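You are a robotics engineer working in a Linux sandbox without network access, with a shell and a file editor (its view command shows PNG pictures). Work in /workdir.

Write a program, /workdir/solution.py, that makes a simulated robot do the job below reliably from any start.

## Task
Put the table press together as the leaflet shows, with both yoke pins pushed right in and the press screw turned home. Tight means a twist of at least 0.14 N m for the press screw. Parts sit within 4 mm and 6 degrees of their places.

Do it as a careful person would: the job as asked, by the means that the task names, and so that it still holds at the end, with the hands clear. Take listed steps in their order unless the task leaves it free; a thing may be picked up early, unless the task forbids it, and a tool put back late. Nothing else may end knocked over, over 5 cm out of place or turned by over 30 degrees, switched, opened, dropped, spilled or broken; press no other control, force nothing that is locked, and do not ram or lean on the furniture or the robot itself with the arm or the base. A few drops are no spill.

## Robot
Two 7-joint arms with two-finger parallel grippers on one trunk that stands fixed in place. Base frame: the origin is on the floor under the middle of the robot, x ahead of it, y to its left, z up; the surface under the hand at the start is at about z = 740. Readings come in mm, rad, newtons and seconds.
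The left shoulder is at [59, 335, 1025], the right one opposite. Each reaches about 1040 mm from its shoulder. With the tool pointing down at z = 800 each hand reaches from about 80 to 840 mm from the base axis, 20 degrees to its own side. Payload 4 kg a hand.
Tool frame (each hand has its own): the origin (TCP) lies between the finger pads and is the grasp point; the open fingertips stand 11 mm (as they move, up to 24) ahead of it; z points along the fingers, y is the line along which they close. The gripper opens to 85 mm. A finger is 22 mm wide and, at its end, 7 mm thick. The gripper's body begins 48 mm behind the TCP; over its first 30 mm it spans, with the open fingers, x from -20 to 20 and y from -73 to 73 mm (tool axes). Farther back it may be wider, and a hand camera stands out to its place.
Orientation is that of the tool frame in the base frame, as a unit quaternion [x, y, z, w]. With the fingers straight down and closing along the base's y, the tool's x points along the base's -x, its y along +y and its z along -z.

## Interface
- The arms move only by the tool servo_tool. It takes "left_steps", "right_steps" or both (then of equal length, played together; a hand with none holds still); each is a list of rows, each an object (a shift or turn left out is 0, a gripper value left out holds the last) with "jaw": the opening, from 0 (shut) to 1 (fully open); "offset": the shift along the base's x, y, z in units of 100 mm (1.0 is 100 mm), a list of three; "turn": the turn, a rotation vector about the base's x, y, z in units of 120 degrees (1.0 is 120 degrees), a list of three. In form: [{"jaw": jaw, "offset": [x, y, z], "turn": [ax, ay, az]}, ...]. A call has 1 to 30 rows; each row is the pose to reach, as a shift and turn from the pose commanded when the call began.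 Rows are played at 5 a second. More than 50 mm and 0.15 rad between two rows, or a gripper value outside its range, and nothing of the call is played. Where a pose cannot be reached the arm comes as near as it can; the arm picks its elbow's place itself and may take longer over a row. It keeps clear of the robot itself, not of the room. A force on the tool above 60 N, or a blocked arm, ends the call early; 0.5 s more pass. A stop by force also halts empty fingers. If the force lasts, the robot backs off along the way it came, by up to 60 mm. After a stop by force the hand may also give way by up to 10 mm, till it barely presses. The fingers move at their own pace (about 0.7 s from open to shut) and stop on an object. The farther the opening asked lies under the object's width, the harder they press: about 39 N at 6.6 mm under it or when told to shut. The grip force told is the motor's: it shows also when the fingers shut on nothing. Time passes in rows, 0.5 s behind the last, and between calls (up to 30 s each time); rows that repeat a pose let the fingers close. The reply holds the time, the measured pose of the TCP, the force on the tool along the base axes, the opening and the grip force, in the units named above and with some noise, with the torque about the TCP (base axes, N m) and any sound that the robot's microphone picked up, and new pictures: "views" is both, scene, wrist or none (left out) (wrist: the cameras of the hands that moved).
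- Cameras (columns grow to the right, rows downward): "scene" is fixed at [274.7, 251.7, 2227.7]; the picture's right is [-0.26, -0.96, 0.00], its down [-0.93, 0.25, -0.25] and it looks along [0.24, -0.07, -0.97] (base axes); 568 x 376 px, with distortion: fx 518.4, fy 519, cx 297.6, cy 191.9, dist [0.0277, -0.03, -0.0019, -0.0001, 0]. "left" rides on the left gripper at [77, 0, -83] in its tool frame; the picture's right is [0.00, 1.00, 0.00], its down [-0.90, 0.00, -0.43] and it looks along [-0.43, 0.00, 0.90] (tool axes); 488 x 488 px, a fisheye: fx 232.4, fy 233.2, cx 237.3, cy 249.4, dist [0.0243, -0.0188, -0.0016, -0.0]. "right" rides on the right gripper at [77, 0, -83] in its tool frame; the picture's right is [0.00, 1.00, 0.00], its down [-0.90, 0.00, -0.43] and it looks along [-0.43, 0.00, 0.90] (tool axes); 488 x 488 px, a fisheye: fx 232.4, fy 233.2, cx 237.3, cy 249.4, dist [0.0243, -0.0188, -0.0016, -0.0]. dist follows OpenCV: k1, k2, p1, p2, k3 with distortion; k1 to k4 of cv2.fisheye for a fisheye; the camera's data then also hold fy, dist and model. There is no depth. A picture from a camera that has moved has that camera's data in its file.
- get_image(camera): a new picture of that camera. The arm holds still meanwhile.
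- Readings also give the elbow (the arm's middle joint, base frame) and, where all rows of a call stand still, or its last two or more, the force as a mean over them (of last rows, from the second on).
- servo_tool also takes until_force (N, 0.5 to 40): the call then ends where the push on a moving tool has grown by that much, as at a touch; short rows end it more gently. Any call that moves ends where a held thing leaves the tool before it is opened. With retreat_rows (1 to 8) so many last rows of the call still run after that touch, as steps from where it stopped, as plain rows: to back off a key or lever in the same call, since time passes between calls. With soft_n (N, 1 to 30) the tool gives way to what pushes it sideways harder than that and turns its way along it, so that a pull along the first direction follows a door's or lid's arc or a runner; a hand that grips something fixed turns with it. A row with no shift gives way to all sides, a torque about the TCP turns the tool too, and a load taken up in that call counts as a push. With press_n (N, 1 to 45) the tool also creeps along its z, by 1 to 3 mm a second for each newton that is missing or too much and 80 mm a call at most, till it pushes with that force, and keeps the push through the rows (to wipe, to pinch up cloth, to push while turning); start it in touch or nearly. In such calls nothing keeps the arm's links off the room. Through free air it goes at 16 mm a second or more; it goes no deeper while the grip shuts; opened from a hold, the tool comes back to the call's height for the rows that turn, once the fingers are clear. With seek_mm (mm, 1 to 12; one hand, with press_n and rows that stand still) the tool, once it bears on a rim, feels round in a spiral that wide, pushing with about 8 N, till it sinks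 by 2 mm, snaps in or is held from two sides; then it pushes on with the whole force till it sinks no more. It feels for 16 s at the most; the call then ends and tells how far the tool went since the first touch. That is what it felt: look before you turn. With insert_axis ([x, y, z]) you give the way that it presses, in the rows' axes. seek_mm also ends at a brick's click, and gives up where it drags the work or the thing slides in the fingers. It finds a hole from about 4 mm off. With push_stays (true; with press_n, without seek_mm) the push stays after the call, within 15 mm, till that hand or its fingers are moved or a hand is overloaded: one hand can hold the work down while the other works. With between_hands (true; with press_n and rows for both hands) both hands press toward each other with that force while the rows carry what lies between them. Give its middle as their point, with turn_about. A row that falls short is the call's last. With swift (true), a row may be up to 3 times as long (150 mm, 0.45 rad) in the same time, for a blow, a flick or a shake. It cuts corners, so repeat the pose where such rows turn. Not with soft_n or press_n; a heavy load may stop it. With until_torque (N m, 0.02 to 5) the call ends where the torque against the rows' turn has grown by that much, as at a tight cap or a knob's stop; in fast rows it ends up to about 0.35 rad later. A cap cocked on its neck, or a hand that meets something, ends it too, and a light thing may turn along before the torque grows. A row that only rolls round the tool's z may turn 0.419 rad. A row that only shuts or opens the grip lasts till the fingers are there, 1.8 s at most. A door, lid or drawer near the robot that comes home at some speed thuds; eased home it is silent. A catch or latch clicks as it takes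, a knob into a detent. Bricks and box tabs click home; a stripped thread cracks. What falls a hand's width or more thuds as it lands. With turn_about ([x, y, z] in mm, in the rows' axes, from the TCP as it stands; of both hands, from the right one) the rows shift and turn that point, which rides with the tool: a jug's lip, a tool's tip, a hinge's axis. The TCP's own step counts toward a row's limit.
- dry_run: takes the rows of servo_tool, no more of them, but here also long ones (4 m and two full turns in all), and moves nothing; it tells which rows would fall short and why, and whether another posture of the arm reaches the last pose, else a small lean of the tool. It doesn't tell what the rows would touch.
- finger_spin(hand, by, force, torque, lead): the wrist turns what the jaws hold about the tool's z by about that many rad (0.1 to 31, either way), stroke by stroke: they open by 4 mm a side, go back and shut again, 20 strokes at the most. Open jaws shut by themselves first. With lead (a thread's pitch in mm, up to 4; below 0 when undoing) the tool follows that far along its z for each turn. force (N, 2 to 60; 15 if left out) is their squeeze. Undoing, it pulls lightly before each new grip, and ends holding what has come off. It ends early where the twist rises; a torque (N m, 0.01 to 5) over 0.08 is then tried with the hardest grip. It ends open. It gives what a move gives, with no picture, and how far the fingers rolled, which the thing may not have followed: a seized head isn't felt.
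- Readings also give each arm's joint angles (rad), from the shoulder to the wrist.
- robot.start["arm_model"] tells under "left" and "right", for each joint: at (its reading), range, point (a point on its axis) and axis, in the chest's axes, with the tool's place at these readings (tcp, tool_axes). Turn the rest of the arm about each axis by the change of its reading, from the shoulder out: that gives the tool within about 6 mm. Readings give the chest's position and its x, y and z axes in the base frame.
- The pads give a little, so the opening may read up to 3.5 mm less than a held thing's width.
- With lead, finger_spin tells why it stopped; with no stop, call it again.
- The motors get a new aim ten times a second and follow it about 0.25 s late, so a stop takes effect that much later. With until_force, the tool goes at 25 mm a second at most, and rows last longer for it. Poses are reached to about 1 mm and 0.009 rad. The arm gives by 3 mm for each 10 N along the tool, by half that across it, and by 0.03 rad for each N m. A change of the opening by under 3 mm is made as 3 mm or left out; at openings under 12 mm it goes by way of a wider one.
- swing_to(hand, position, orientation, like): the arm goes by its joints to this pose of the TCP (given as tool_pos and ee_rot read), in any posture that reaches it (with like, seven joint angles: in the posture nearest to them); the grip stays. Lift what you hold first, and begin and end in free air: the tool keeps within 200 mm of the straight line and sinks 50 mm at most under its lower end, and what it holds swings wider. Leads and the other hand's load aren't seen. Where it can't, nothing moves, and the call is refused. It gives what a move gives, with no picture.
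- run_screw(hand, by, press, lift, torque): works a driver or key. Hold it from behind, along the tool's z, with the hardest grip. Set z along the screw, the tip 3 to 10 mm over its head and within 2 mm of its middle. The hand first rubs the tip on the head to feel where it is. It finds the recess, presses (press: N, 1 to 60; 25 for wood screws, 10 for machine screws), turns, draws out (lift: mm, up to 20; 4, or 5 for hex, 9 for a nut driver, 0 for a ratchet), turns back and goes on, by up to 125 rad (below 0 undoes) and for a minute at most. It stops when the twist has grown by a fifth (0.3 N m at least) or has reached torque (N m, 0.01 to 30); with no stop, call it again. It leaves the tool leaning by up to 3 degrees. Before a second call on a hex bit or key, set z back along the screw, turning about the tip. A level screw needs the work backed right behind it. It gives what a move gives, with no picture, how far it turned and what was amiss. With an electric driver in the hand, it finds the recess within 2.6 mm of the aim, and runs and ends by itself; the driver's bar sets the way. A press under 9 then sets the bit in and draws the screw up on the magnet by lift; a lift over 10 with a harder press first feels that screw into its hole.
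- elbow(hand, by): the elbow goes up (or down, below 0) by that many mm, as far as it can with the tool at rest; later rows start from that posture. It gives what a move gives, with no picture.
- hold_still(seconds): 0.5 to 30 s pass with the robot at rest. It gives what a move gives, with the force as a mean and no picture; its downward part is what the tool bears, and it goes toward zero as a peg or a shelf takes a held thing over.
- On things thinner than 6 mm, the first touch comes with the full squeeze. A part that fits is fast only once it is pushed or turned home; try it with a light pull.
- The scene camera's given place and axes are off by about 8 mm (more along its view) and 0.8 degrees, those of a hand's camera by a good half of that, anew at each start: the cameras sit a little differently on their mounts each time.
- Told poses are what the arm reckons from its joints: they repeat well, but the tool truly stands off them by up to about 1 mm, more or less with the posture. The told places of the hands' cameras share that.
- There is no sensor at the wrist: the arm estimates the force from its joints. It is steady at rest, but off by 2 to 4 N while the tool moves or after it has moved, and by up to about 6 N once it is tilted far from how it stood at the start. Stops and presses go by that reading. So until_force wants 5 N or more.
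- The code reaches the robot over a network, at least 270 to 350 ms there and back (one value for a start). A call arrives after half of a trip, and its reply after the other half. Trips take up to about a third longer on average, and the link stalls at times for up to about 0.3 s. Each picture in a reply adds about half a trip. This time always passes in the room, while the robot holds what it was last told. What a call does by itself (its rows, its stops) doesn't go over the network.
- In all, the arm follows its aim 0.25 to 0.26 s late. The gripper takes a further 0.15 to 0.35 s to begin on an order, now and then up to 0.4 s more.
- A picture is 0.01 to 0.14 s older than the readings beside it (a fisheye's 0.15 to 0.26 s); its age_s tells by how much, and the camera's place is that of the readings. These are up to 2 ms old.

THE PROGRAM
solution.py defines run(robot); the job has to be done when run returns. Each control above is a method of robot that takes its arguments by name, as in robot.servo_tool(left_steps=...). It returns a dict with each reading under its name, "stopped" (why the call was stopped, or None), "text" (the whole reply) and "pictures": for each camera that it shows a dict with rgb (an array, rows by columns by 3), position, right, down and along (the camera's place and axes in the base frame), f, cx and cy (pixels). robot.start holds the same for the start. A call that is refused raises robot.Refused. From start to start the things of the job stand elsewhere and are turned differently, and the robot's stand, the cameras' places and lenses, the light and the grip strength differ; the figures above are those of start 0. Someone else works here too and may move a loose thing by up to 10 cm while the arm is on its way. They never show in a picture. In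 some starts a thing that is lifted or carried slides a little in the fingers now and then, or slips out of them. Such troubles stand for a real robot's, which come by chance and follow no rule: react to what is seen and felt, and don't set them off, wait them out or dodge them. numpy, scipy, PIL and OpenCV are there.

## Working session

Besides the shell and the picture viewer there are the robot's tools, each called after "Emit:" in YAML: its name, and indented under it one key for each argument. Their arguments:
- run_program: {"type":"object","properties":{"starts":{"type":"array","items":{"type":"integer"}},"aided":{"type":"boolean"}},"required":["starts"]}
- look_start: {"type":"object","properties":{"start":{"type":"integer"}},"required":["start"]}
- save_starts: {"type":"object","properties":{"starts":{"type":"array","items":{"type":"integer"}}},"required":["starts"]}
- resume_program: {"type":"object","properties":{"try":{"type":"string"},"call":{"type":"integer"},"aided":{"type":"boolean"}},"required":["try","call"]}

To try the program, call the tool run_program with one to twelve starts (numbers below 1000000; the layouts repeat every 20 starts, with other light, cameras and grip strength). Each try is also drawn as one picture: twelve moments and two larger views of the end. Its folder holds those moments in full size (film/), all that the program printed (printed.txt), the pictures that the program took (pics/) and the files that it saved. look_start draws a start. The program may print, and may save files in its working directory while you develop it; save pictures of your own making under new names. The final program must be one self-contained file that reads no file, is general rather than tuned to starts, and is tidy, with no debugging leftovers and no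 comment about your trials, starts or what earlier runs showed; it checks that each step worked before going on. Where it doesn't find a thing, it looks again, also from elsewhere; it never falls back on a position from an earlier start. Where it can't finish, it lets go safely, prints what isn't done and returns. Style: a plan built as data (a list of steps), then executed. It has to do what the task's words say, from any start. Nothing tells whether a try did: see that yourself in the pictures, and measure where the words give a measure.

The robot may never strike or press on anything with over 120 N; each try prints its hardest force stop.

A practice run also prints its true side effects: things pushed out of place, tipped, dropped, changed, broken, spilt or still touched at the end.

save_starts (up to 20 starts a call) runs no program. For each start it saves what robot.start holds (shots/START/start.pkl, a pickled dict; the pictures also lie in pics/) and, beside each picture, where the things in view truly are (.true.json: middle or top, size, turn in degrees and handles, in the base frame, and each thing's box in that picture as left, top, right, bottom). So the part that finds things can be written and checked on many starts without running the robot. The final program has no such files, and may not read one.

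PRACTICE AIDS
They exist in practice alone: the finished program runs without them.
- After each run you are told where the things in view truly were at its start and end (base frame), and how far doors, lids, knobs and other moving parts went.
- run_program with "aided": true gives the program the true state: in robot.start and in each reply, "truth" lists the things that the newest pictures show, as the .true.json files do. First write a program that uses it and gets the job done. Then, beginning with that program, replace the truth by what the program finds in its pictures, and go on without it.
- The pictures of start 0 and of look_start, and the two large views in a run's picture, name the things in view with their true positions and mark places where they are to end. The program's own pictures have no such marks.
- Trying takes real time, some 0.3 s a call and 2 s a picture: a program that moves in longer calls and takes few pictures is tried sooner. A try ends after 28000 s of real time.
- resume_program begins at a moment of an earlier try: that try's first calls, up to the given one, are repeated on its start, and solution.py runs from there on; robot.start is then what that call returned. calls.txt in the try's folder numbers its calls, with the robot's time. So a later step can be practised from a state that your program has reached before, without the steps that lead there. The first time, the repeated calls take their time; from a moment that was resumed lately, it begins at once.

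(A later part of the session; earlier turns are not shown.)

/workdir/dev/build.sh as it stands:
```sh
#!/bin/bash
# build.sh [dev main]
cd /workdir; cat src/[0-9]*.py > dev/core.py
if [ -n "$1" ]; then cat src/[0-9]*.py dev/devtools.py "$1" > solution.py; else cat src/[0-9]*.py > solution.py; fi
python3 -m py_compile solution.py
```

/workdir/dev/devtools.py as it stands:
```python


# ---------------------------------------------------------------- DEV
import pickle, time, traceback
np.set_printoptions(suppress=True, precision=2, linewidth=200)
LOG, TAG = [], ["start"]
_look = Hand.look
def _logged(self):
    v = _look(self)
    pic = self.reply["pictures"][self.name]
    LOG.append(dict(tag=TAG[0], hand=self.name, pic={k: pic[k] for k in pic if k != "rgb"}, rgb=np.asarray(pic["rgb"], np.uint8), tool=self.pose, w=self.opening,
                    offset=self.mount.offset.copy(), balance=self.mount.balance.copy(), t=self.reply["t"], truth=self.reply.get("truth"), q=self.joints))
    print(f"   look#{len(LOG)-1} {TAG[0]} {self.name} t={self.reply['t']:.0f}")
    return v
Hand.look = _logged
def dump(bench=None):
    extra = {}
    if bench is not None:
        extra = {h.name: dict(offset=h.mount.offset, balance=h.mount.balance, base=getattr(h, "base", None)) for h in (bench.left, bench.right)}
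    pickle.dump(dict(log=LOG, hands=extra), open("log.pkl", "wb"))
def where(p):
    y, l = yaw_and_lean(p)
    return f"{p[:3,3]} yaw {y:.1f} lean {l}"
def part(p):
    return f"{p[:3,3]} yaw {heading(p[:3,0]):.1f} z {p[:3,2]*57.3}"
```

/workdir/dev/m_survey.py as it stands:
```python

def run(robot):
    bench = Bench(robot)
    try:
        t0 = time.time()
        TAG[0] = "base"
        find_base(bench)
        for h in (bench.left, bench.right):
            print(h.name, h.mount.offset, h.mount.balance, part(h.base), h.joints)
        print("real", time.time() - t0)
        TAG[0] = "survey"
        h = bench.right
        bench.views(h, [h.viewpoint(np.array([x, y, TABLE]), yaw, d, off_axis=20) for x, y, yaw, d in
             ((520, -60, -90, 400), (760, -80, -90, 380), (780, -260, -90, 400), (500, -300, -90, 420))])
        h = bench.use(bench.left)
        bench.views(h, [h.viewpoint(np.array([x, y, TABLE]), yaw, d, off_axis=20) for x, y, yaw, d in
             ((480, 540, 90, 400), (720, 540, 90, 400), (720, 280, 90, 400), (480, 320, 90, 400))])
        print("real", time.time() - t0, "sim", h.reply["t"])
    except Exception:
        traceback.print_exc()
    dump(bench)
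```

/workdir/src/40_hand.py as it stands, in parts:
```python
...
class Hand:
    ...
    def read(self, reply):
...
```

View /workdir/v/a.png

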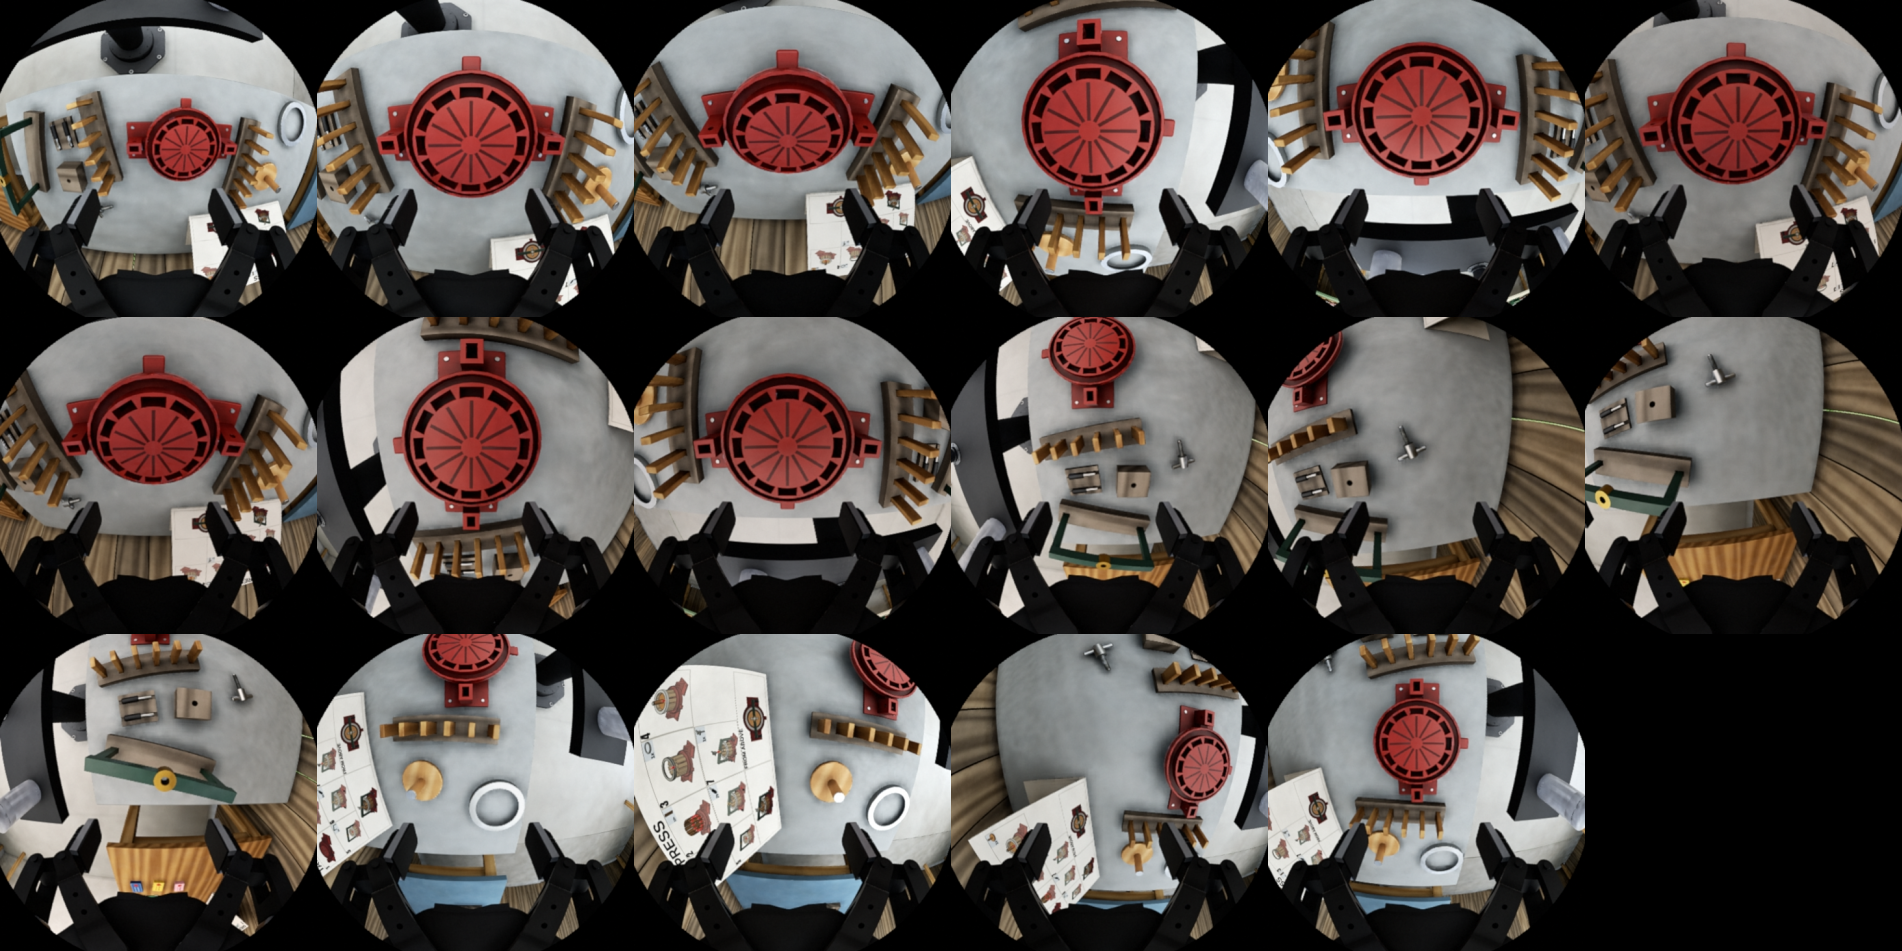

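Emit:
run_program:
  starts: [20,21,22,23,25,26,27,28,29,30]

```text
start 20: the program ran to its end; ended at 103 s after 42 calls; force stops 0; side effects: none; picture: runs/008_start20/film.png
truly, at the start (base frame, mm): oak stave middle [552.0, 328.0, 796.0], turned -82.0 degrees; oak stave middle [593.0, 334.0, 796.0], turned -82.0 degrees; oak stave middle [635.0, 340.0, 796.0], turned -82.0 degrees; oak stave middle [677.0, 345.0, 796.0], turned -82.0 degrees; oak stave middle [718.0, 351.0, 796.0], turned -82.0 degrees; oak stave middle [760.0, 357.0, 796.0], turned -82.0 degrees; oak stave middle [462.0, -99.0, 796.0], turned -94.0 degrees; oak stave middle [504.0, -102.0, 796.0], turned -94.0 degrees; oak stave middle [546.0, -105.0, 796.0], turned -94.0 degrees; oak stave middle [587.0, -107.0, 796.0], turned -94.0 degrees; oak stave middle [629.0, -110.0, 796.0], turned -94.0 degrees; oak stave middle [671.0, -113.0, 796.0], turned -94.0 degrees; yoke pin middle [556.0, -182.0, 758.0], turned -95.0 degrees; yoke pin middle [551.0, -226.0, 758.0], turned -95.0 degrees; top hoop middle [532.0, 543.0, 749.0], turned 179.0 degrees; pressing plate middle [740.0, 600.0, 787.0], turned 110.0 degrees
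truly, at the end (base frame, mm): oak stave middle [552.0, 328.0, 796.0], turned -82.0 degrees; oak stave middle [593.0, 334.0, 796.0], turned -82.0 degrees; oak stave middle [635.0, 340.0, 796.0], turned -82.0 degrees; oak stave middle [677.0, 345.0, 796.0], turned -82.0 degrees; oak stave middle [718.0, 351.0, 796.0], turned -82.0 degrees; oak stave middle [760.0, 357.0, 796.0], turned -82.0 degrees; oak stave middle [462.0, -99.0, 796.0], turned -94.0 degrees; oak stave middle [504.0, -102.0, 796.0], turned -94.0 degrees; oak stave middle [546.0, -105.0, 796.0], turned -94.0 degrees; oak stave middle [587.0, -107.0, 796.0], turned -94.0 degrees; oak stave middle [629.0, -110.0, 796.0], turned -94.0 degrees; oak stave middle [671.0, -113.0, 796.0], turned -94.0 degrees; yoke pin middle [556.0, -182.0, 758.0], turned -95.0 degrees; yoke pin middle [551.0, -226.0, 758.0], turned -95.0 degrees; top hoop middle [532.0, 543.0, 749.0], turned 179.0 degrees; pressing plate middle [740.0, 600.0, 787.0], turned 110.0 degrees
   look#0 base left t=22
   look#1 base left t=26
   look#2 base left t=29
   look#3 base left t=34
   look#4 base left t=39
   look#5 base right t=52
   look#6 base right t=55
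   look#7 base right t=60
   look#8 base right t=65
left [ 3.46 -0.65  2.75 -0.12  0.22  0.11] [0.99 0.98 1.04] [589.98 120.19 806.6 ] yaw -0.2 z [ 0.   0.  57.3] [-0.53 -0.05 -0.12  1.73 -0.01  1.46  2.76]
right [-3.38  0.7   6.66 -0.27  0.4  -0.59] [1.02 0.97 1.02] [590.64 119.68 806.6 ] yaw 0.6 z [ 0.   0.  57.3] [ 1.    1.15  1.15  0.65 -1.    1.67 -0.41]
real 54.38430976867676
   look#9 survey right t=76
   look#10 survey right t=80
   look#11 survey right t=83
   look#12 survey right t=87
   look#13 survey left t=93
   look#14 survey left t=96
   look#15 survey left t=100
   look#16 survey left t=103
real 86.0253529548645 sim 103.0

start 21: the program ran to its end; ended at 93 s after 40 calls; force stops 0; side effects: none; picture: runs/008_start21/film.png
truly, at the start (base frame, mm): oak stave middle [463.0, 405.0, 796.0], turned -111.0 degrees; oak stave middle [502.0, 390.0, 796.0], turned -111.0 degrees; oak stave middle [542.0, 375.0, 796.0], turned -111.0 degrees; oak stave middle [581.0, 360.0, 796.0], turned -111.0 degrees; oak stave middle [620.0, 345.0, 796.0], turned -111.0 degrees; oak stave middle [659.0, 330.0, 796.0], turned -111.0 degrees; oak stave middle [464.0, -59.0, 796.0], turned -67.0 degrees; oak stave middle [502.0, -43.0, 796.0], turned -67.0 degrees; oak stave middle [541.0, -26.0, 796.0], turned -67.0 degrees; oak stave middle [580.0, -10.0, 796.0], turned -67.0 degrees; oak stave middle [618.0, 7.0, 796.0], turned -67.0 degrees; oak stave middle [657.0, 23.0, 796.0], turned -67.0 degrees; yoke pin middle [423.0, -137.0, 758.0], turned -89.0 degrees; yoke pin middle [424.0, -181.0, 758.0], turned -89.0 degrees; top hoop middle [443.0, 612.0, 749.0], turned 31.0 degrees; pressing plate middle [643.0, 535.0, 787.0], turned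 -113.0 degrees
truly, at the end (base frame, mm): oak stave middle [463.0, 405.0, 796.0], turned -111.0 degrees; oak stave middle [502.0, 390.0, 796.0], turned -111.0 degrees; oak stave middle [542.0, 375.0, 796.0], turned -111.0 degrees; oak stave middle [581.0, 360.0, 796.0], turned -111.0 degrees; oak stave middle [620.0, 345.0, 796.0], turned -111.0 degrees; oak stave middle [659.0, 330.0, 796.0], turned -111.0 degrees; oak stave middle [464.0, -59.0, 796.0], turned -67.0 degrees; oak stave middle [502.0, -43.0, 796.0], turned -67.0 degrees; oak stave middle [541.0, -26.0, 796.0], turned -67.0 degrees; oak stave middle [580.0, -10.0, 796.0], turned -67.0 degrees; oak stave middle [618.0, 7.0, 796.0], turned -67.0 degrees; oak stave middle [657.0, 23.0, 796.0], turned -67.0 degrees; yoke pin middle [423.0, -137.0, 758.0], turned -89.0 degrees; yoke pin middle [424.0, -181.0, 758.0], turned -89.0 degrees; top hoop middle [443.0, 612.0, 749.0], turned 31.0 degrees; pressing plate middle [643.0, 535.0, 787.0], turned -113.0 degrees
   look#0 base left t=20
   look#1 base left t=23
   look#2 base left t=26
   look#3 base left t=31
   look#4 base left t=35
   look#5 base right t=47
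   look#6 base right t=50
   look#7 base right t=55
   look#8 base right t=59
left [ 1.81 -1.38  0.98 -0.26  0.5   0.02] [1.02 0.99 1.  ] [490.22 171.   806.6 ] yaw -0.3 z [ 0.   0.  57.3] [-0.35 -0.05  0.04  1.74  0.    1.46  2.75]
right [ 1.68 -1.24  9.5  -0.38  0.38 -0.03] [0.99 0.99 1.02] [489.7  171.19 806.6 ] yaw 0.2 z [ 0.   0.  57.3] [ 1.27  1.11  1.22  0.88 -1.    1.62 -0.45]
real 49.39501118659973
   look#9 survey right t=65
   look#10 survey right t=68
   look#11 survey right t=72
   look#12 survey right t=75
   look#13 survey left t=81
   look#14 survey left t=84
   look#15 survey left t=89
   look#16 survey left t=92
real 77.67685508728027 sim 92.3

start 22: the program ran to its end; ended at 94 s after 40 calls; force stops 0; side effects: none; picture: runs/008_start22/film.png
truly, at the start (base frame, mm): oak stave middle [405.0, 286.0, 796.0], turned -104.0 degrees; oak stave middle [446.0, 276.0, 796.0], turned -104.0 degrees; oak stave middle [487.0, 266.0, 796.0], turned -104.0 degrees; oak stave middle [528.0, 256.0, 796.0], turned -104.0 degrees; oak stave middle [568.0, 246.0, 796.0], turned -104.0 degrees; oak stave middle [609.0, 237.0, 796.0], turned -104.0 degrees; oak stave middle [371.0, -157.0, 796.0], turned -82.0 degrees; oak stave middle [413.0, -152.0, 796.0], turned -82.0 degrees; oak stave middle [454.0, -146.0, 796.0], turned -82.0 degrees; oak stave middle [496.0, -140.0, 796.0], turned -82.0 degrees; oak stave middle [538.0, -134.0, 796.0], turned -82.0 degrees; oak stave middle [579.0, -129.0, 796.0], turned -82.0 degrees; yoke pin middle [401.0, -228.0, 758.0], turned -90.0 degrees; yoke pin middle [401.0, -272.0, 758.0], turned -90.0 degrees; top hoop middle [385.0, 472.0, 749.0], turned -102.0 degrees; pressing plate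 middle [612.0, 472.0, 787.0], turned 132.0 degrees
truly, at the end (base frame, mm): oak stave middle [405.0, 286.0, 796.0], turned -104.0 degrees; oak stave middle [446.0, 276.0, 796.0], turned -104.0 degrees; oak stave middle [487.0, 266.0, 796.0], turned -104.0 degrees; oak stave middle [528.0, 256.0, 796.0], turned -104.0 degrees; oak stave middle [568.0, 246.0, 796.0], turned -104.0 degrees; oak stave middle [609.0, 237.0, 796.0], turned -104.0 degrees; oak stave middle [371.0, -157.0, 796.0], turned -82.0 degrees; oak stave middle [413.0, -152.0, 796.0], turned -82.0 degrees; oak stave middle [454.0, -146.0, 796.0], turned -82.0 degrees; oak stave middle [496.0, -140.0, 796.0], turned -82.0 degrees; oak stave middle [538.0, -134.0, 796.0], turned -82.0 degrees; oak stave middle [579.0, -129.0, 796.0], turned -82.0 degrees; yoke pin middle [401.0, -228.0, 758.0], turned -90.0 degrees; yoke pin middle [401.0, -272.0, 758.0], turned -90.0 degrees; top hoop middle [385.0, 472.0, 749.0], turned -102.0 degrees; pressing plate middle [612.0, 472.0, 787.0], turned 132.0 degrees
   look#0 base left t=23
   look#1 base left t=26
   look#2 base left t=29
   look#3 base left t=34
   look#4 base left t=38
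   look#5 base right t=49
   look#6 base right t=52
   look#7 base right t=57
   look#8 base right t=62
left [ 2.03 -0.18 -9.56  0.06  0.22 -0.14] [1.03 0.98 0.99] [440.15  71.04 806.6 ] yaw 0.4 z [ 0.   0.  57.3] [-0.21 -0.05  0.18  1.74  0.    1.46  2.76]
right [-0.67 -2.48 -0.71 -0.66 -0.15  0.81] [1.03 0.98 0.99] [440.61  70.59 806.6 ] yaw -0.1 z [ 0.   0.  57.3] [ 1.48  1.01  1.41  1.43 -1.    1.51 -0.12]
real 54.431060552597046
   look#9 survey right t=68
   look#10 survey right t=71
   look#11 survey right t=75
   look#12 survey right t=78
   look#13 survey left t=84
   look#14 survey left t=87
   look#15 survey left t=90
   look#16 survey left t=94
real 81.77837705612183 sim 93.6

start 23: the program ran to its end; ended at 102 s after 42 calls; force stops 0; side effects: none; picture: runs/008_start23/film.png
truly, at the start (base frame, mm): oak stave middle [540.0, 389.0, 796.0], turned -99.0 degrees; oak stave middle [582.0, 382.0, 796.0], turned -99.0 degrees; oak stave middle [623.0, 376.0, 796.0], turned -99.0 degrees; oak stave middle [665.0, 369.0, 796.0], turned -99.0 degrees; oak stave middle [706.0, 362.0, 796.0], turned -99.0 degrees; oak stave middle [748.0, 356.0, 796.0], turned -99.0 degrees; oak stave middle [479.0, 0.0, 796.0], turned -101.0 degrees; oak stave middle [520.0, -8.0, 796.0], turned -101.0 degrees; oak stave middle [561.0, -16.0, 796.0], turned -101.0 degrees; oak stave middle [603.0, -24.0, 796.0], turned -101.0 degrees; oak stave middle [644.0, -32.0, 796.0], turned -101.0 degrees; oak stave middle [685.0, -40.0, 796.0], turned -101.0 degrees; yoke pin middle [540.0, -126.0, 758.0], turned -87.0 degrees; yoke pin middle [542.0, -170.0, 758.0], turned -87.0 degrees; top hoop middle [562.0, 551.0, 749.0], turned -60.0 degrees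; pressing plate middle [762.0, 649.0, 787.0], turned 22.0 degrees
truly, at the end (base frame, mm): oak stave middle [540.0, 389.0, 796.0], turned -99.0 degrees; oak stave middle [582.0, 382.0, 796.0], turned -99.0 degrees; oak stave middle [623.0, 376.0, 796.0], turned -99.0 degrees; oak stave middle [665.0, 369.0, 796.0], turned -99.0 degrees; oak stave middle [706.0, 362.0, 796.0], turned -99.0 degrees; oak stave middle [748.0, 356.0, 796.0], turned -99.0 degrees; oak stave middle [479.0, 0.0, 796.0], turned -101.0 degrees; oak stave middle [520.0, -8.0, 796.0], turned -101.0 degrees; oak stave middle [561.0, -16.0, 796.0], turned -101.0 degrees; oak stave middle [603.0, -24.0, 796.0], turned -101.0 degrees; oak stave middle [644.0, -32.0, 796.0], turned -101.0 degrees; oak stave middle [685.0, -40.0, 796.0], turned -101.0 degrees; yoke pin middle [540.0, -126.0, 758.0], turned -87.0 degrees; yoke pin middle [542.0, -170.0, 758.0], turned -87.0 degrees; top hoop middle [562.0, 551.0, 749.0], turned -60.0 degrees; pressing plate middle [762.0, 649.0, 787.0], turned 22.0 degrees
   look#0 base left t=22
   look#1 base left t=25
   look#2 base left t=28
   look#3 base left t=33
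   look#4 base left t=38
   look#5 base right t=49
   look#6 base right t=52
   look#7 base right t=57
   look#8 base right t=62
left [-0.05  5.45  3.73  0.44 -0.26  0.02] [0.99 0.98 1.03] [590.39 170.24 806.6 ] yaw 0.3 z [ 0.   0.  57.3] [-0.55 -0.05 -0.14  1.73 -0.01  1.46  2.77]
right [ 3.86 -0.85 -3.9   0.01 -0.24  0.52] [1.   0.98 1.02] [590.85 168.74 806.6 ] yaw -0.7 z [ 0.   0.  57.3] [ 1.03  1.17  1.13  0.59 -1.01  1.61 -0.5 ]
real 52.21851944923401
   look#9 survey right t=73
   look#10 survey right t=77
   look#11 survey right t=80
   look#12 survey right t=84
   look#13 survey left t=90
   look#14 survey left t=94
   look#15 survey left t=99
   look#16 survey left t=102
real 85.09941554069519 sim 101.9

start 25: the program ran to its end; ended at 98 s after 40 calls; force stops 0; side effects: none; picture: runs/008_start25/film.png
truly, at the start (base frame, mm): oak stave middle [369.0, 266.0, 796.0], turned -88.0 degrees; oak stave middle [411.0, 267.0, 796.0], turned -88.0 degrees; oak stave middle [453.0, 269.0, 796.0], turned -88.0 degrees; oak stave middle [495.0, 271.0, 796.0], turned -88.0 degrees; oak stave middle [537.0, 273.0, 796.0], turned -88.0 degrees; oak stave middle [579.0, 274.0, 796.0], turned -88.0 degrees; oak stave middle [417.0, -141.0, 796.0], turned -95.0 degrees; oak stave middle [459.0, -145.0, 796.0], turned -95.0 degrees; oak stave middle [501.0, -148.0, 796.0], turned -95.0 degrees; oak stave middle [543.0, -152.0, 796.0], turned -95.0 degrees; oak stave middle [585.0, -155.0, 796.0], turned -95.0 degrees; oak stave middle [626.0, -159.0, 796.0], turned -95.0 degrees; yoke pin middle [400.0, -238.0, 758.0], turned -99.0 degrees; yoke pin middle [393.0, -281.0, 758.0], turned -99.0 degrees; top hoop middle [552.0, 440.0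, 749.0], turned 160.0 degrees; pressing plate middle [626.0, 77.0, 787.0], turned 104.0 degrees
truly, at the end (base frame, mm): oak stave middle [369.0, 266.0, 796.0], turned -88.0 degrees; oak stave middle [411.0, 267.0, 796.0], turned -88.0 degrees; oak stave middle [453.0, 269.0, 796.0], turned -88.0 degrees; oak stave middle [495.0, 271.0, 796.0], turned -88.0 degrees; oak stave middle [537.0, 273.0, 796.0], turned -88.0 degrees; oak stave middle [579.0, 274.0, 796.0], turned -88.0 degrees; oak stave middle [417.0, -141.0, 796.0], turned -95.0 degrees; oak stave middle [459.0, -145.0, 796.0], turned -95.0 degrees; oak stave middle [501.0, -148.0, 796.0], turned -95.0 degrees; oak stave middle [543.0, -152.0, 796.0], turned -95.0 degrees; oak stave middle [585.0, -155.0, 796.0], turned -95.0 degrees; oak stave middle [626.0, -159.0, 796.0], turned -95.0 degrees; yoke pin middle [400.0, -238.0, 758.0], turned -99.0 degrees; yoke pin middle [393.0, -281.0, 758.0], turned -99.0 degrees; top hoop middle [552.0, 440.0, 749.0], turned 160.0 degrees; pressing plate middle [626.0, 77.0, 787.0], turned 104.0 degrees
   look#0 base left t=23
   look#1 base left t=26
   look#2 base left t=29
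   look#3 base left t=34
   look#4 base left t=38
   look#5 base right t=51
   look#6 base right t=54
   look#7 base right t=60
   look#8 base right t=64
left [-2.19 -1.6   2.7  -0.01 -0.29 -0.45] [0.99 0.99 1.01] [489.67  70.23 806.6 ] yaw 0.1 z [ 0.   0.  57.3] [-0.3  -0.05  0.09  1.73  0.    1.46  2.75]
right [-1.47 -1.01  5.64  0.1  -0.44  0.62] [1.03 0.99 0.99] [487.86  70.4  806.6 ] yaw -0.2 z [ 0.   0.  57.3] [ 1.35  1.05  1.38  1.28 -1.02  1.56 -0.13]
real 51.913068771362305
   look#9 survey right t=70
   look#10 survey right t=74
   look#11 survey right t=78
   look#12 survey right t=81
   look#13 survey left t=87
   look#14 survey left t=91
   look#15 survey left t=94
   look#16 survey left t=98
real 81.42081546783447 sim 97.8

start 26: the program ran to its end; ended at 111 s after 42 calls; force stops 0; side effects: none; picture: runs/008_start26/film.png
truly, at the start (base frame, mm): oak stave middle [413.0, 464.0, 796.0], turned -100.0 degrees; oak stave middle [455.0, 457.0, 796.0], turned -100.0 degrees; oak stave middle [496.0, 450.0, 796.0], turned -100.0 degrees; oak stave middle [538.0, 442.0, 796.0], turned -100.0 degrees; oak stave middle [579.0, 435.0, 796.0], turned -100.0 degrees; oak stave middle [620.0, 427.0, 796.0], turned -100.0 degrees; oak stave middle [423.0, 3.0, 796.0], turned -87.0 degrees; oak stave middle [465.0, 5.0, 796.0], turned -87.0 degrees; oak stave middle [507.0, 7.0, 796.0], turned -87.0 degrees; oak stave middle [549.0, 9.0, 796.0], turned -87.0 degrees; oak stave middle [591.0, 11.0, 796.0], turned -87.0 degrees; oak stave middle [633.0, 14.0, 796.0], turned -87.0 degrees; yoke pin middle [467.0, -92.0, 758.0], turned -110.0 degrees; yoke pin middle [451.0, -133.0, 758.0], turned -110.0 degrees; top hoop middle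 [440.0, 671.0, 749.0], turned 130.0 degrees; pressing plate middle [662.0, 258.0, 787.0], turned 76.0 degrees
truly, at the end (base frame, mm): oak stave middle [413.0, 464.0, 796.0], turned -100.0 degrees; oak stave middle [455.0, 457.0, 796.0], turned -100.0 degrees; oak stave middle [496.0, 450.0, 796.0], turned -100.0 degrees; oak stave middle [538.0, 442.0, 796.0], turned -100.0 degrees; oak stave middle [579.0, 435.0, 796.0], turned -100.0 degrees; oak stave middle [620.0, 427.0, 796.0], turned -100.0 degrees; oak stave middle [423.0, 3.0, 796.0], turned -87.0 degrees; oak stave middle [465.0, 5.0, 796.0], turned -87.0 degrees; oak stave middle [507.0, 7.0, 796.0], turned -87.0 degrees; oak stave middle [549.0, 9.0, 796.0], turned -87.0 degrees; oak stave middle [591.0, 11.0, 796.0], turned -87.0 degrees; oak stave middle [633.0, 14.0, 796.0], turned -87.0 degrees; yoke pin middle [467.0, -92.0, 758.0], turned -110.0 degrees; yoke pin middle [451.0, -133.0, 758.0], turned -110.0 degrees; top hoop middle [440.0, 671.0, 749.0], turned 130.0 degrees; pressing plate middle [662.0, 258.0, 787.0], turned 76.0 degrees
   look#0 base left t=30
   look#1 base left t=33
   look#2 base left t=36
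   look#3 base left t=41
   look#4 base left t=46
   look#5 base right t=57
   look#6 base right t=60
   look#7 base right t=65
   look#8 base right t=69
left [ 0.12 -4.12 -0.52 -0.3  -0.1   0.34] [0.98 0.99 1.03] [489.81 220.32 806.6 ] yaw -0.3 z [ 0.   0.  57.3] [-0.42 -0.05 -0.03  1.74 -0.    1.45  2.75]
right [-1.26  0.31 -4.18 -0.    0.04  0.2 ] [1.02 0.99 0.99] [489.07 220.04 806.6 ] yaw -0.0 z [ 0.   0.  57.3] [ 1.17  1.15  1.06  0.58 -0.93  1.67 -0.67]
real 56.51105570793152
   look#9 survey right t=81
   look#10 survey right t=84
   look#11 survey right t=88
   look#12 survey right t=93
   look#13 survey left t=99
   look#14 survey left t=102
   look#15 survey left t=106
   look#16 survey left t=110
real 91.28992986679077 sim 110.3

start 27: the program ran to its end; ended at 106 s after 42 calls; force stops 0; side effects: none; picture: runs/008_start27/film.png
truly, at the start (base frame, mm): oak stave middle [506.0, 386.0, 796.0], turned -94.0 degrees; oak stave middle [548.0, 383.0, 796.0], turned -94.0 degrees; oak stave middle [589.0, 381.0, 796.0], turned -94.0 degrees; oak stave middle [631.0, 378.0, 796.0], turned -94.0 degrees; oak stave middle [673.0, 375.0, 796.0], turned -94.0 degrees; oak stave middle [715.0, 372.0, 796.0], turned -94.0 degrees; oak stave middle [469.0, -51.0, 796.0], turned -91.0 degrees; oak stave middle [511.0, -52.0, 796.0], turned -91.0 degrees; oak stave middle [553.0, -53.0, 796.0], turned -91.0 degrees; oak stave middle [595.0, -54.0, 796.0], turned -91.0 degrees; oak stave middle [637.0, -55.0, 796.0], turned -91.0 degrees; oak stave middle [679.0, -56.0, 796.0], turned -91.0 degrees; yoke pin middle [535.0, -148.0, 758.0], turned -117.0 degrees; yoke pin middle [515.0, -187.0, 758.0], turned -117.0 degrees; top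 hoop middle [573.0, 554.0, 749.0], turned 122.0 degrees; pressing plate middle [762.0, 563.0, 787.0], turned -104.0 degrees
truly, at the end (base frame, mm): oak stave middle [506.0, 386.0, 796.0], turned -94.0 degrees; oak stave middle [548.0, 383.0, 796.0], turned -94.0 degrees; oak stave middle [589.0, 381.0, 796.0], turned -94.0 degrees; oak stave middle [631.0, 378.0, 796.0], turned -94.0 degrees; oak stave middle [673.0, 375.0, 796.0], turned -94.0 degrees; oak stave middle [715.0, 372.0, 796.0], turned -94.0 degrees; oak stave middle [469.0, -51.0, 796.0], turned -91.0 degrees; oak stave middle [511.0, -52.0, 796.0], turned -91.0 degrees; oak stave middle [553.0, -53.0, 796.0], turned -91.0 degrees; oak stave middle [595.0, -54.0, 796.0], turned -91.0 degrees; oak stave middle [637.0, -55.0, 796.0], turned -91.0 degrees; oak stave middle [679.0, -56.0, 796.0], turned -91.0 degrees; yoke pin middle [535.0, -148.0, 758.0], turned -117.0 degrees; yoke pin middle [515.0, -187.0, 758.0], turned -117.0 degrees; top hoop middle [573.0, 554.0, 749.0], turned 122.0 degrees; pressing plate middle [762.0, 563.0, 787.0], turned -104.0 degrees
   look#0 base left t=21
   look#1 base left t=24
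   look#2 base left t=28
   look#3 base left t=33
   look#4 base left t=38
   look#5 base right t=50
   look#6 base right t=53
   look#7 base right t=59
   look#8 base right t=64
left [-3.61 -1.03  7.98 -0.5  -0.14  0.07] [0.94 0.99 1.08] [590.51 169.48 806.6 ] yaw -0.2 z [ 0.   0.  57.3] [-0.53 -0.05 -0.13  1.73 -0.01  1.46  2.76]
right [ 1.63  0.56 -9.03  0.33  0.23 -0.12] [0.93 0.98 1.1 ] [588.91 169.42 806.6 ] yaw -0.1 z [ 0.   0.  57.3] [ 1.03  1.16  1.1   0.6  -0.98  1.6  -0.5 ]
real 54.18904423713684
   look#9 survey right t=75
   look#10 survey right t=79
   look#11 survey right t=82
   look#12 survey right t=86
   look#13 survey left t=93
   look#14 survey left t=98
   look#15 survey left t=102
   look#16 survey left t=105
real 89.12124824523926 sim 105.4

start 28: the program ran to its end; ended at 100 s after 40 calls; force stops 0; side effects: none; picture: runs/008_start28/film.png
truly, at the start (base frame, mm): oak stave middle [422.0, 277.0, 796.0], turned -91.0 degrees; oak stave middle [464.0, 276.0, 796.0], turned -91.0 degrees; oak stave middle [506.0, 276.0, 796.0], turned -91.0 degrees; oak stave middle [548.0, 275.0, 796.0], turned -91.0 degrees; oak stave middle [590.0, 275.0, 796.0], turned -91.0 degrees; oak stave middle [632.0, 274.0, 796.0], turned -91.0 degrees; oak stave middle [452.0, -170.0, 796.0], turned -92.0 degrees; oak stave middle [494.0, -172.0, 796.0], turned -92.0 degrees; oak stave middle [536.0, -173.0, 796.0], turned -92.0 degrees; oak stave middle [578.0, -175.0, 796.0], turned -92.0 degrees; oak stave middle [620.0, -177.0, 796.0], turned -92.0 degrees; oak stave middle [662.0, -178.0, 796.0], turned -92.0 degrees; yoke pin middle [463.0, -259.0, 758.0], turned -112.0 degrees; yoke pin middle [447.0, -300.0, 758.0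], turned -112.0 degrees; top hoop middle [442.0, 446.0, 749.0], turned 101.0 degrees; pressing plate middle [651.0, 477.0, 787.0], turned 55.0 degrees
truly, at the end (base frame, mm): oak stave middle [422.0, 277.0, 796.0], turned -91.0 degrees; oak stave middle [464.0, 276.0, 796.0], turned -91.0 degrees; oak stave middle [506.0, 276.0, 796.0], turned -91.0 degrees; oak stave middle [548.0, 275.0, 796.0], turned -91.0 degrees; oak stave middle [590.0, 275.0, 796.0], turned -91.0 degrees; oak stave middle [632.0, 274.0, 796.0], turned -91.0 degrees; oak stave middle [452.0, -170.0, 796.0], turned -92.0 degrees; oak stave middle [494.0, -172.0, 796.0], turned -92.0 degrees; oak stave middle [536.0, -173.0, 796.0], turned -92.0 degrees; oak stave middle [578.0, -175.0, 796.0], turned -92.0 degrees; oak stave middle [620.0, -177.0, 796.0], turned -92.0 degrees; oak stave middle [662.0, -178.0, 796.0], turned -92.0 degrees; yoke pin middle [463.0, -259.0, 758.0], turned -112.0 degrees; yoke pin middle [447.0, -300.0, 758.0], turned -112.0 degrees; top hoop middle [442.0, 446.0, 749.0], turned 101.0 degrees; pressing plate middle [651.0, 477.0, 787.0], turned 55.0 degrees
   look#0 base left t=23
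   look#1 base left t=28
   look#2 base left t=31
   look#3 base left t=36
   look#4 base left t=41
   look#5 base right t=52
   look#6 base right t=56
   look#7 base right t=61
   look#8 base right t=66
left [-1.02  0.14  4.98 -0.03  0.07  0.68] [0.99 0.99 1.03] [540.66  21.52 806.6 ] yaw -0.0 z [ 0.   0.  57.3] [-0.43 -0.05 -0.04  1.73 -0.    1.46  2.75]
right [ 3.16  5.84 -1.85 -0.14  0.45 -0.31] [0.98 0.97 1.05] [540.41  21.34 806.6 ] yaw 0.0 z [ 0.   0.  57.3] [ 1.21  1.03  1.33  1.26 -0.99  1.52 -0.04]
real 55.03305625915527
   look#9 survey right t=72
   look#10 survey right t=75
   look#11 survey right t=79
   look#12 survey right t=83
   look#13 survey left t=89
   look#14 survey left t=92
   look#15 survey left t=96
   look#16 survey left t=99
real 84.25982785224915 sim 99.2

start 29: the program ran to its end; ended at 98 s after 40 calls; force stops 0; side effects: none; picture: runs/008_start29/film.png
truly, at the start (base frame, mm): oak stave middle [372.0, 270.0, 796.0], turned -78.0 degrees; oak stave middle [413.0, 279.0, 796.0], turned -78.0 degrees; oak stave middle [454.0, 288.0, 796.0], turned -78.0 degrees; oak stave middle [495.0, 297.0, 796.0], turned -78.0 degrees; oak stave middle [536.0, 306.0, 796.0], turned -78.0 degrees; oak stave middle [577.0, 315.0, 796.0], turned -78.0 degrees; oak stave middle [350.0, -127.0, 796.0], turned -88.0 degrees; oak stave middle [392.0, -125.0, 796.0], turned -88.0 degrees; oak stave middle [434.0, -123.0, 796.0], turned -88.0 degrees; oak stave middle [476.0, -122.0, 796.0], turned -88.0 degrees; oak stave middle [518.0, -120.0, 796.0], turned -88.0 degrees; oak stave middle [560.0, -118.0, 796.0], turned -88.0 degrees; yoke pin middle [366.0, -228.0, 758.0], turned -115.0 degrees; yoke pin middle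 [348.0, -268.0, 758.0], turned -115.0 degrees; top hoop middle [387.0, 538.0, 749.0], turned 33.0 degrees; pressing plate middle [643.0, 460.0, 787.0], turned 47.0 degrees
truly, at the end (base frame, mm): oak stave middle [372.0, 270.0, 796.0], turned -78.0 degrees; oak stave middle [413.0, 279.0, 796.0], turned -78.0 degrees; oak stave middle [454.0, 288.0, 796.0], turned -78.0 degrees; oak stave middle [495.0, 297.0, 796.0], turned -78.0 degrees; oak stave middle [536.0, 306.0, 796.0], turned -78.0 degrees; oak stave middle [577.0, 315.0, 796.0], turned -78.0 degrees; oak stave middle [350.0, -127.0, 796.0], turned -88.0 degrees; oak stave middle [392.0, -125.0, 796.0], turned -88.0 degrees; oak stave middle [434.0, -123.0, 796.0], turned -88.0 degrees; oak stave middle [476.0, -122.0, 796.0], turned -88.0 degrees; oak stave middle [518.0, -120.0, 796.0], turned -88.0 degrees; oak stave middle [560.0, -118.0, 796.0], turned -88.0 degrees; yoke pin middle [366.0, -228.0, 758.0], turned -115.0 degrees; yoke pin middle [348.0, -268.0, 758.0], turned -115.0 degrees; top hoop middle [387.0, 538.0, 749.0], turned 33.0 degrees; pressing plate middle [643.0, 460.0, 787.0], turned 47.0 degrees
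   look#0 base left t=24
   look#1 base left t=27
   look#2 base left t=30
   look#3 base left t=36
   look#4 base left t=40
   look#5 base right t=52
   look#6 base right t=54
   look#7 base right t=60
   look#8 base right t=64
left [  0.24   5.11 -11.53  -0.05   0.25   0.49] [0.99 0.97 1.05] [439.84  69.71 806.6 ] yaw -0.1 z [ 0.   0.  57.3] [-0.21 -0.05  0.18  1.74  0.    1.46  2.74]
right [ 0.63 -5.52 -1.24 -0.2   0.56 -0.56] [0.99 0.97 1.04] [439.87  71.19 806.6 ] yaw 0.6 z [ 0.   0.  57.3] [ 1.49  1.01  1.4   1.44 -0.99  1.5  -0.12]
real 53.30912661552429
   look#9 survey right t=70
   look#10 survey right t=74
   look#11 survey right t=77
   look#12 survey right t=81
   look#13 survey left t=87
   look#14 survey left t=90
   look#15 survey left t=94
   look#16 survey left t=98
real 82.54490947723389 sim 97.7

start 30: the program ran to its end; ended at 97 s after 40 calls; force stops 0; side effects: none; picture: runs/008_start30/film.png
truly, at the start (base frame, mm): oak stave middle [439.0, 388.0, 796.0], turned -119.0 degrees; oak stave middle [476.0, 367.0, 796.0], turned -119.0 degrees; oak stave middle [513.0, 347.0, 796.0], turned -119.0 degrees; oak stave middle [549.0, 327.0, 796.0], turned -119.0 degrees; oak stave middle [586.0, 306.0, 796.0], turned -119.0 degrees; oak stave middle [623.0, 286.0, 796.0], turned -119.0 degrees; oak stave middle [409.0, -96.0, 796.0], turned -87.0 degrees; oak stave middle [451.0, -94.0, 796.0], turned -87.0 degrees; oak stave middle [493.0, -92.0, 796.0], turned -87.0 degrees; oak stave middle [535.0, -89.0, 796.0], turned -87.0 degrees; oak stave middle [577.0, -87.0, 796.0], turned -87.0 degrees; oak stave middle [619.0, -85.0, 796.0], turned -87.0 degrees; yoke pin middle [340.0, -170.0, 758.0], turned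 -81.0 degrees; yoke pin middle [347.0, -213.0, 758.0], turned -81.0 degrees; top hoop middle [418.0, 545.0, 749.0], turned 19.0 degrees; pressing plate middle [611.0, 540.0, 787.0], turned -171.0 degrees
truly, at the end (base frame, mm): oak stave middle [439.0, 388.0, 796.0], turned -119.0 degrees; oak stave middle [476.0, 367.0, 796.0], turned -119.0 degrees; oak stave middle [513.0, 347.0, 796.0], turned -119.0 degrees; oak stave middle [549.0, 327.0, 796.0], turned -119.0 degrees; oak stave middle [586.0, 306.0, 796.0], turned -119.0 degrees; oak stave middle [623.0, 286.0, 796.0], turned -119.0 degrees; oak stave middle [409.0, -96.0, 796.0], turned -87.0 degrees; oak stave middle [451.0, -94.0, 796.0], turned -87.0 degrees; oak stave middle [493.0, -92.0, 796.0], turned -87.0 degrees; oak stave middle [535.0, -89.0, 796.0], turned -87.0 degrees; oak stave middle [577.0, -87.0, 796.0], turned -87.0 degrees; oak stave middle [619.0, -85.0, 796.0], turned -87.0 degrees; yoke pin middle [340.0, -170.0, 758.0], turned -81.0 degrees; yoke pin middle [347.0, -213.0, 758.0], turned -81.0 degrees; top hoop middle [418.0, 545.0, 749.0], turned 19.0 degrees; pressing plate middle [611.0, 540.0, 787.0], turned -171.0 degrees
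   look#0 base left t=23
   look#1 base left t=26
   look#2 base left t=29
   look#3 base left t=34
   look#4 base left t=38
   look#5 base right t=50
   look#6 base right t=53
   look#7 base right t=58
   look#8 base right t=63
left [ 0.63  1.36 -4.58 -0.16  0.1  -0.19] [0.95 1.   1.06] [440.07 118.69 806.6 ] yaw -0.2 z [ 0.   0.  57.3] [-0.19 -0.06  0.19  1.74  0.01  1.45  2.74]
right [ 3.67  1.57  6.79 -0.12  0.27 -0.72] [0.95 0.99 1.07] [440.14 118.9  806.6 ] yaw -0.1 z [ 0.   0.  57.3] [ 1.46  1.03  1.33  1.27 -0.99  1.53 -0.27]
real 53.68406319618225
   look#9 survey right t=69
   look#10 survey right t=72
   look#11 survey right t=76
   look#12 survey right t=79
   look#13 survey left t=85
   look#14 survey left t=88
   look#15 survey left t=92
   look#16 survey left t=97
real 82.16338157653809 sim 96.7
```

```bash
cd /workdir; python3 - <<'E'
s=open('dev/devtools.py').read()
s=s.replace('''LOG, TAG = [], ["start"]''','''LOG, TAG = [], ["start"]
_trace = open("trace.txt", "w") if __name__ != "core" else None
def trace(*a):
    print(*a, file=_trace, flush=True)''')
s=s.replace('''    print(f"   look#''','''    trace(f"   look#''')
open('dev/devtools.py','w').write(s)
s=open('dev/m_survey.py').read()
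s=s.replace('print(','trace(')
open('dev/m_survey.py','w').write(s)
E
dev/build.sh dev/m_survey.py; ls runs
```

```text
002_start7
003_start7
004_start17
004_start2
005_start2
006_start20
006_start24
007_start24
008_start20
008_start21
008_start22
008_start23
008_start25
008_start26
008_start27
008_start28
008_start29
008_start30
```

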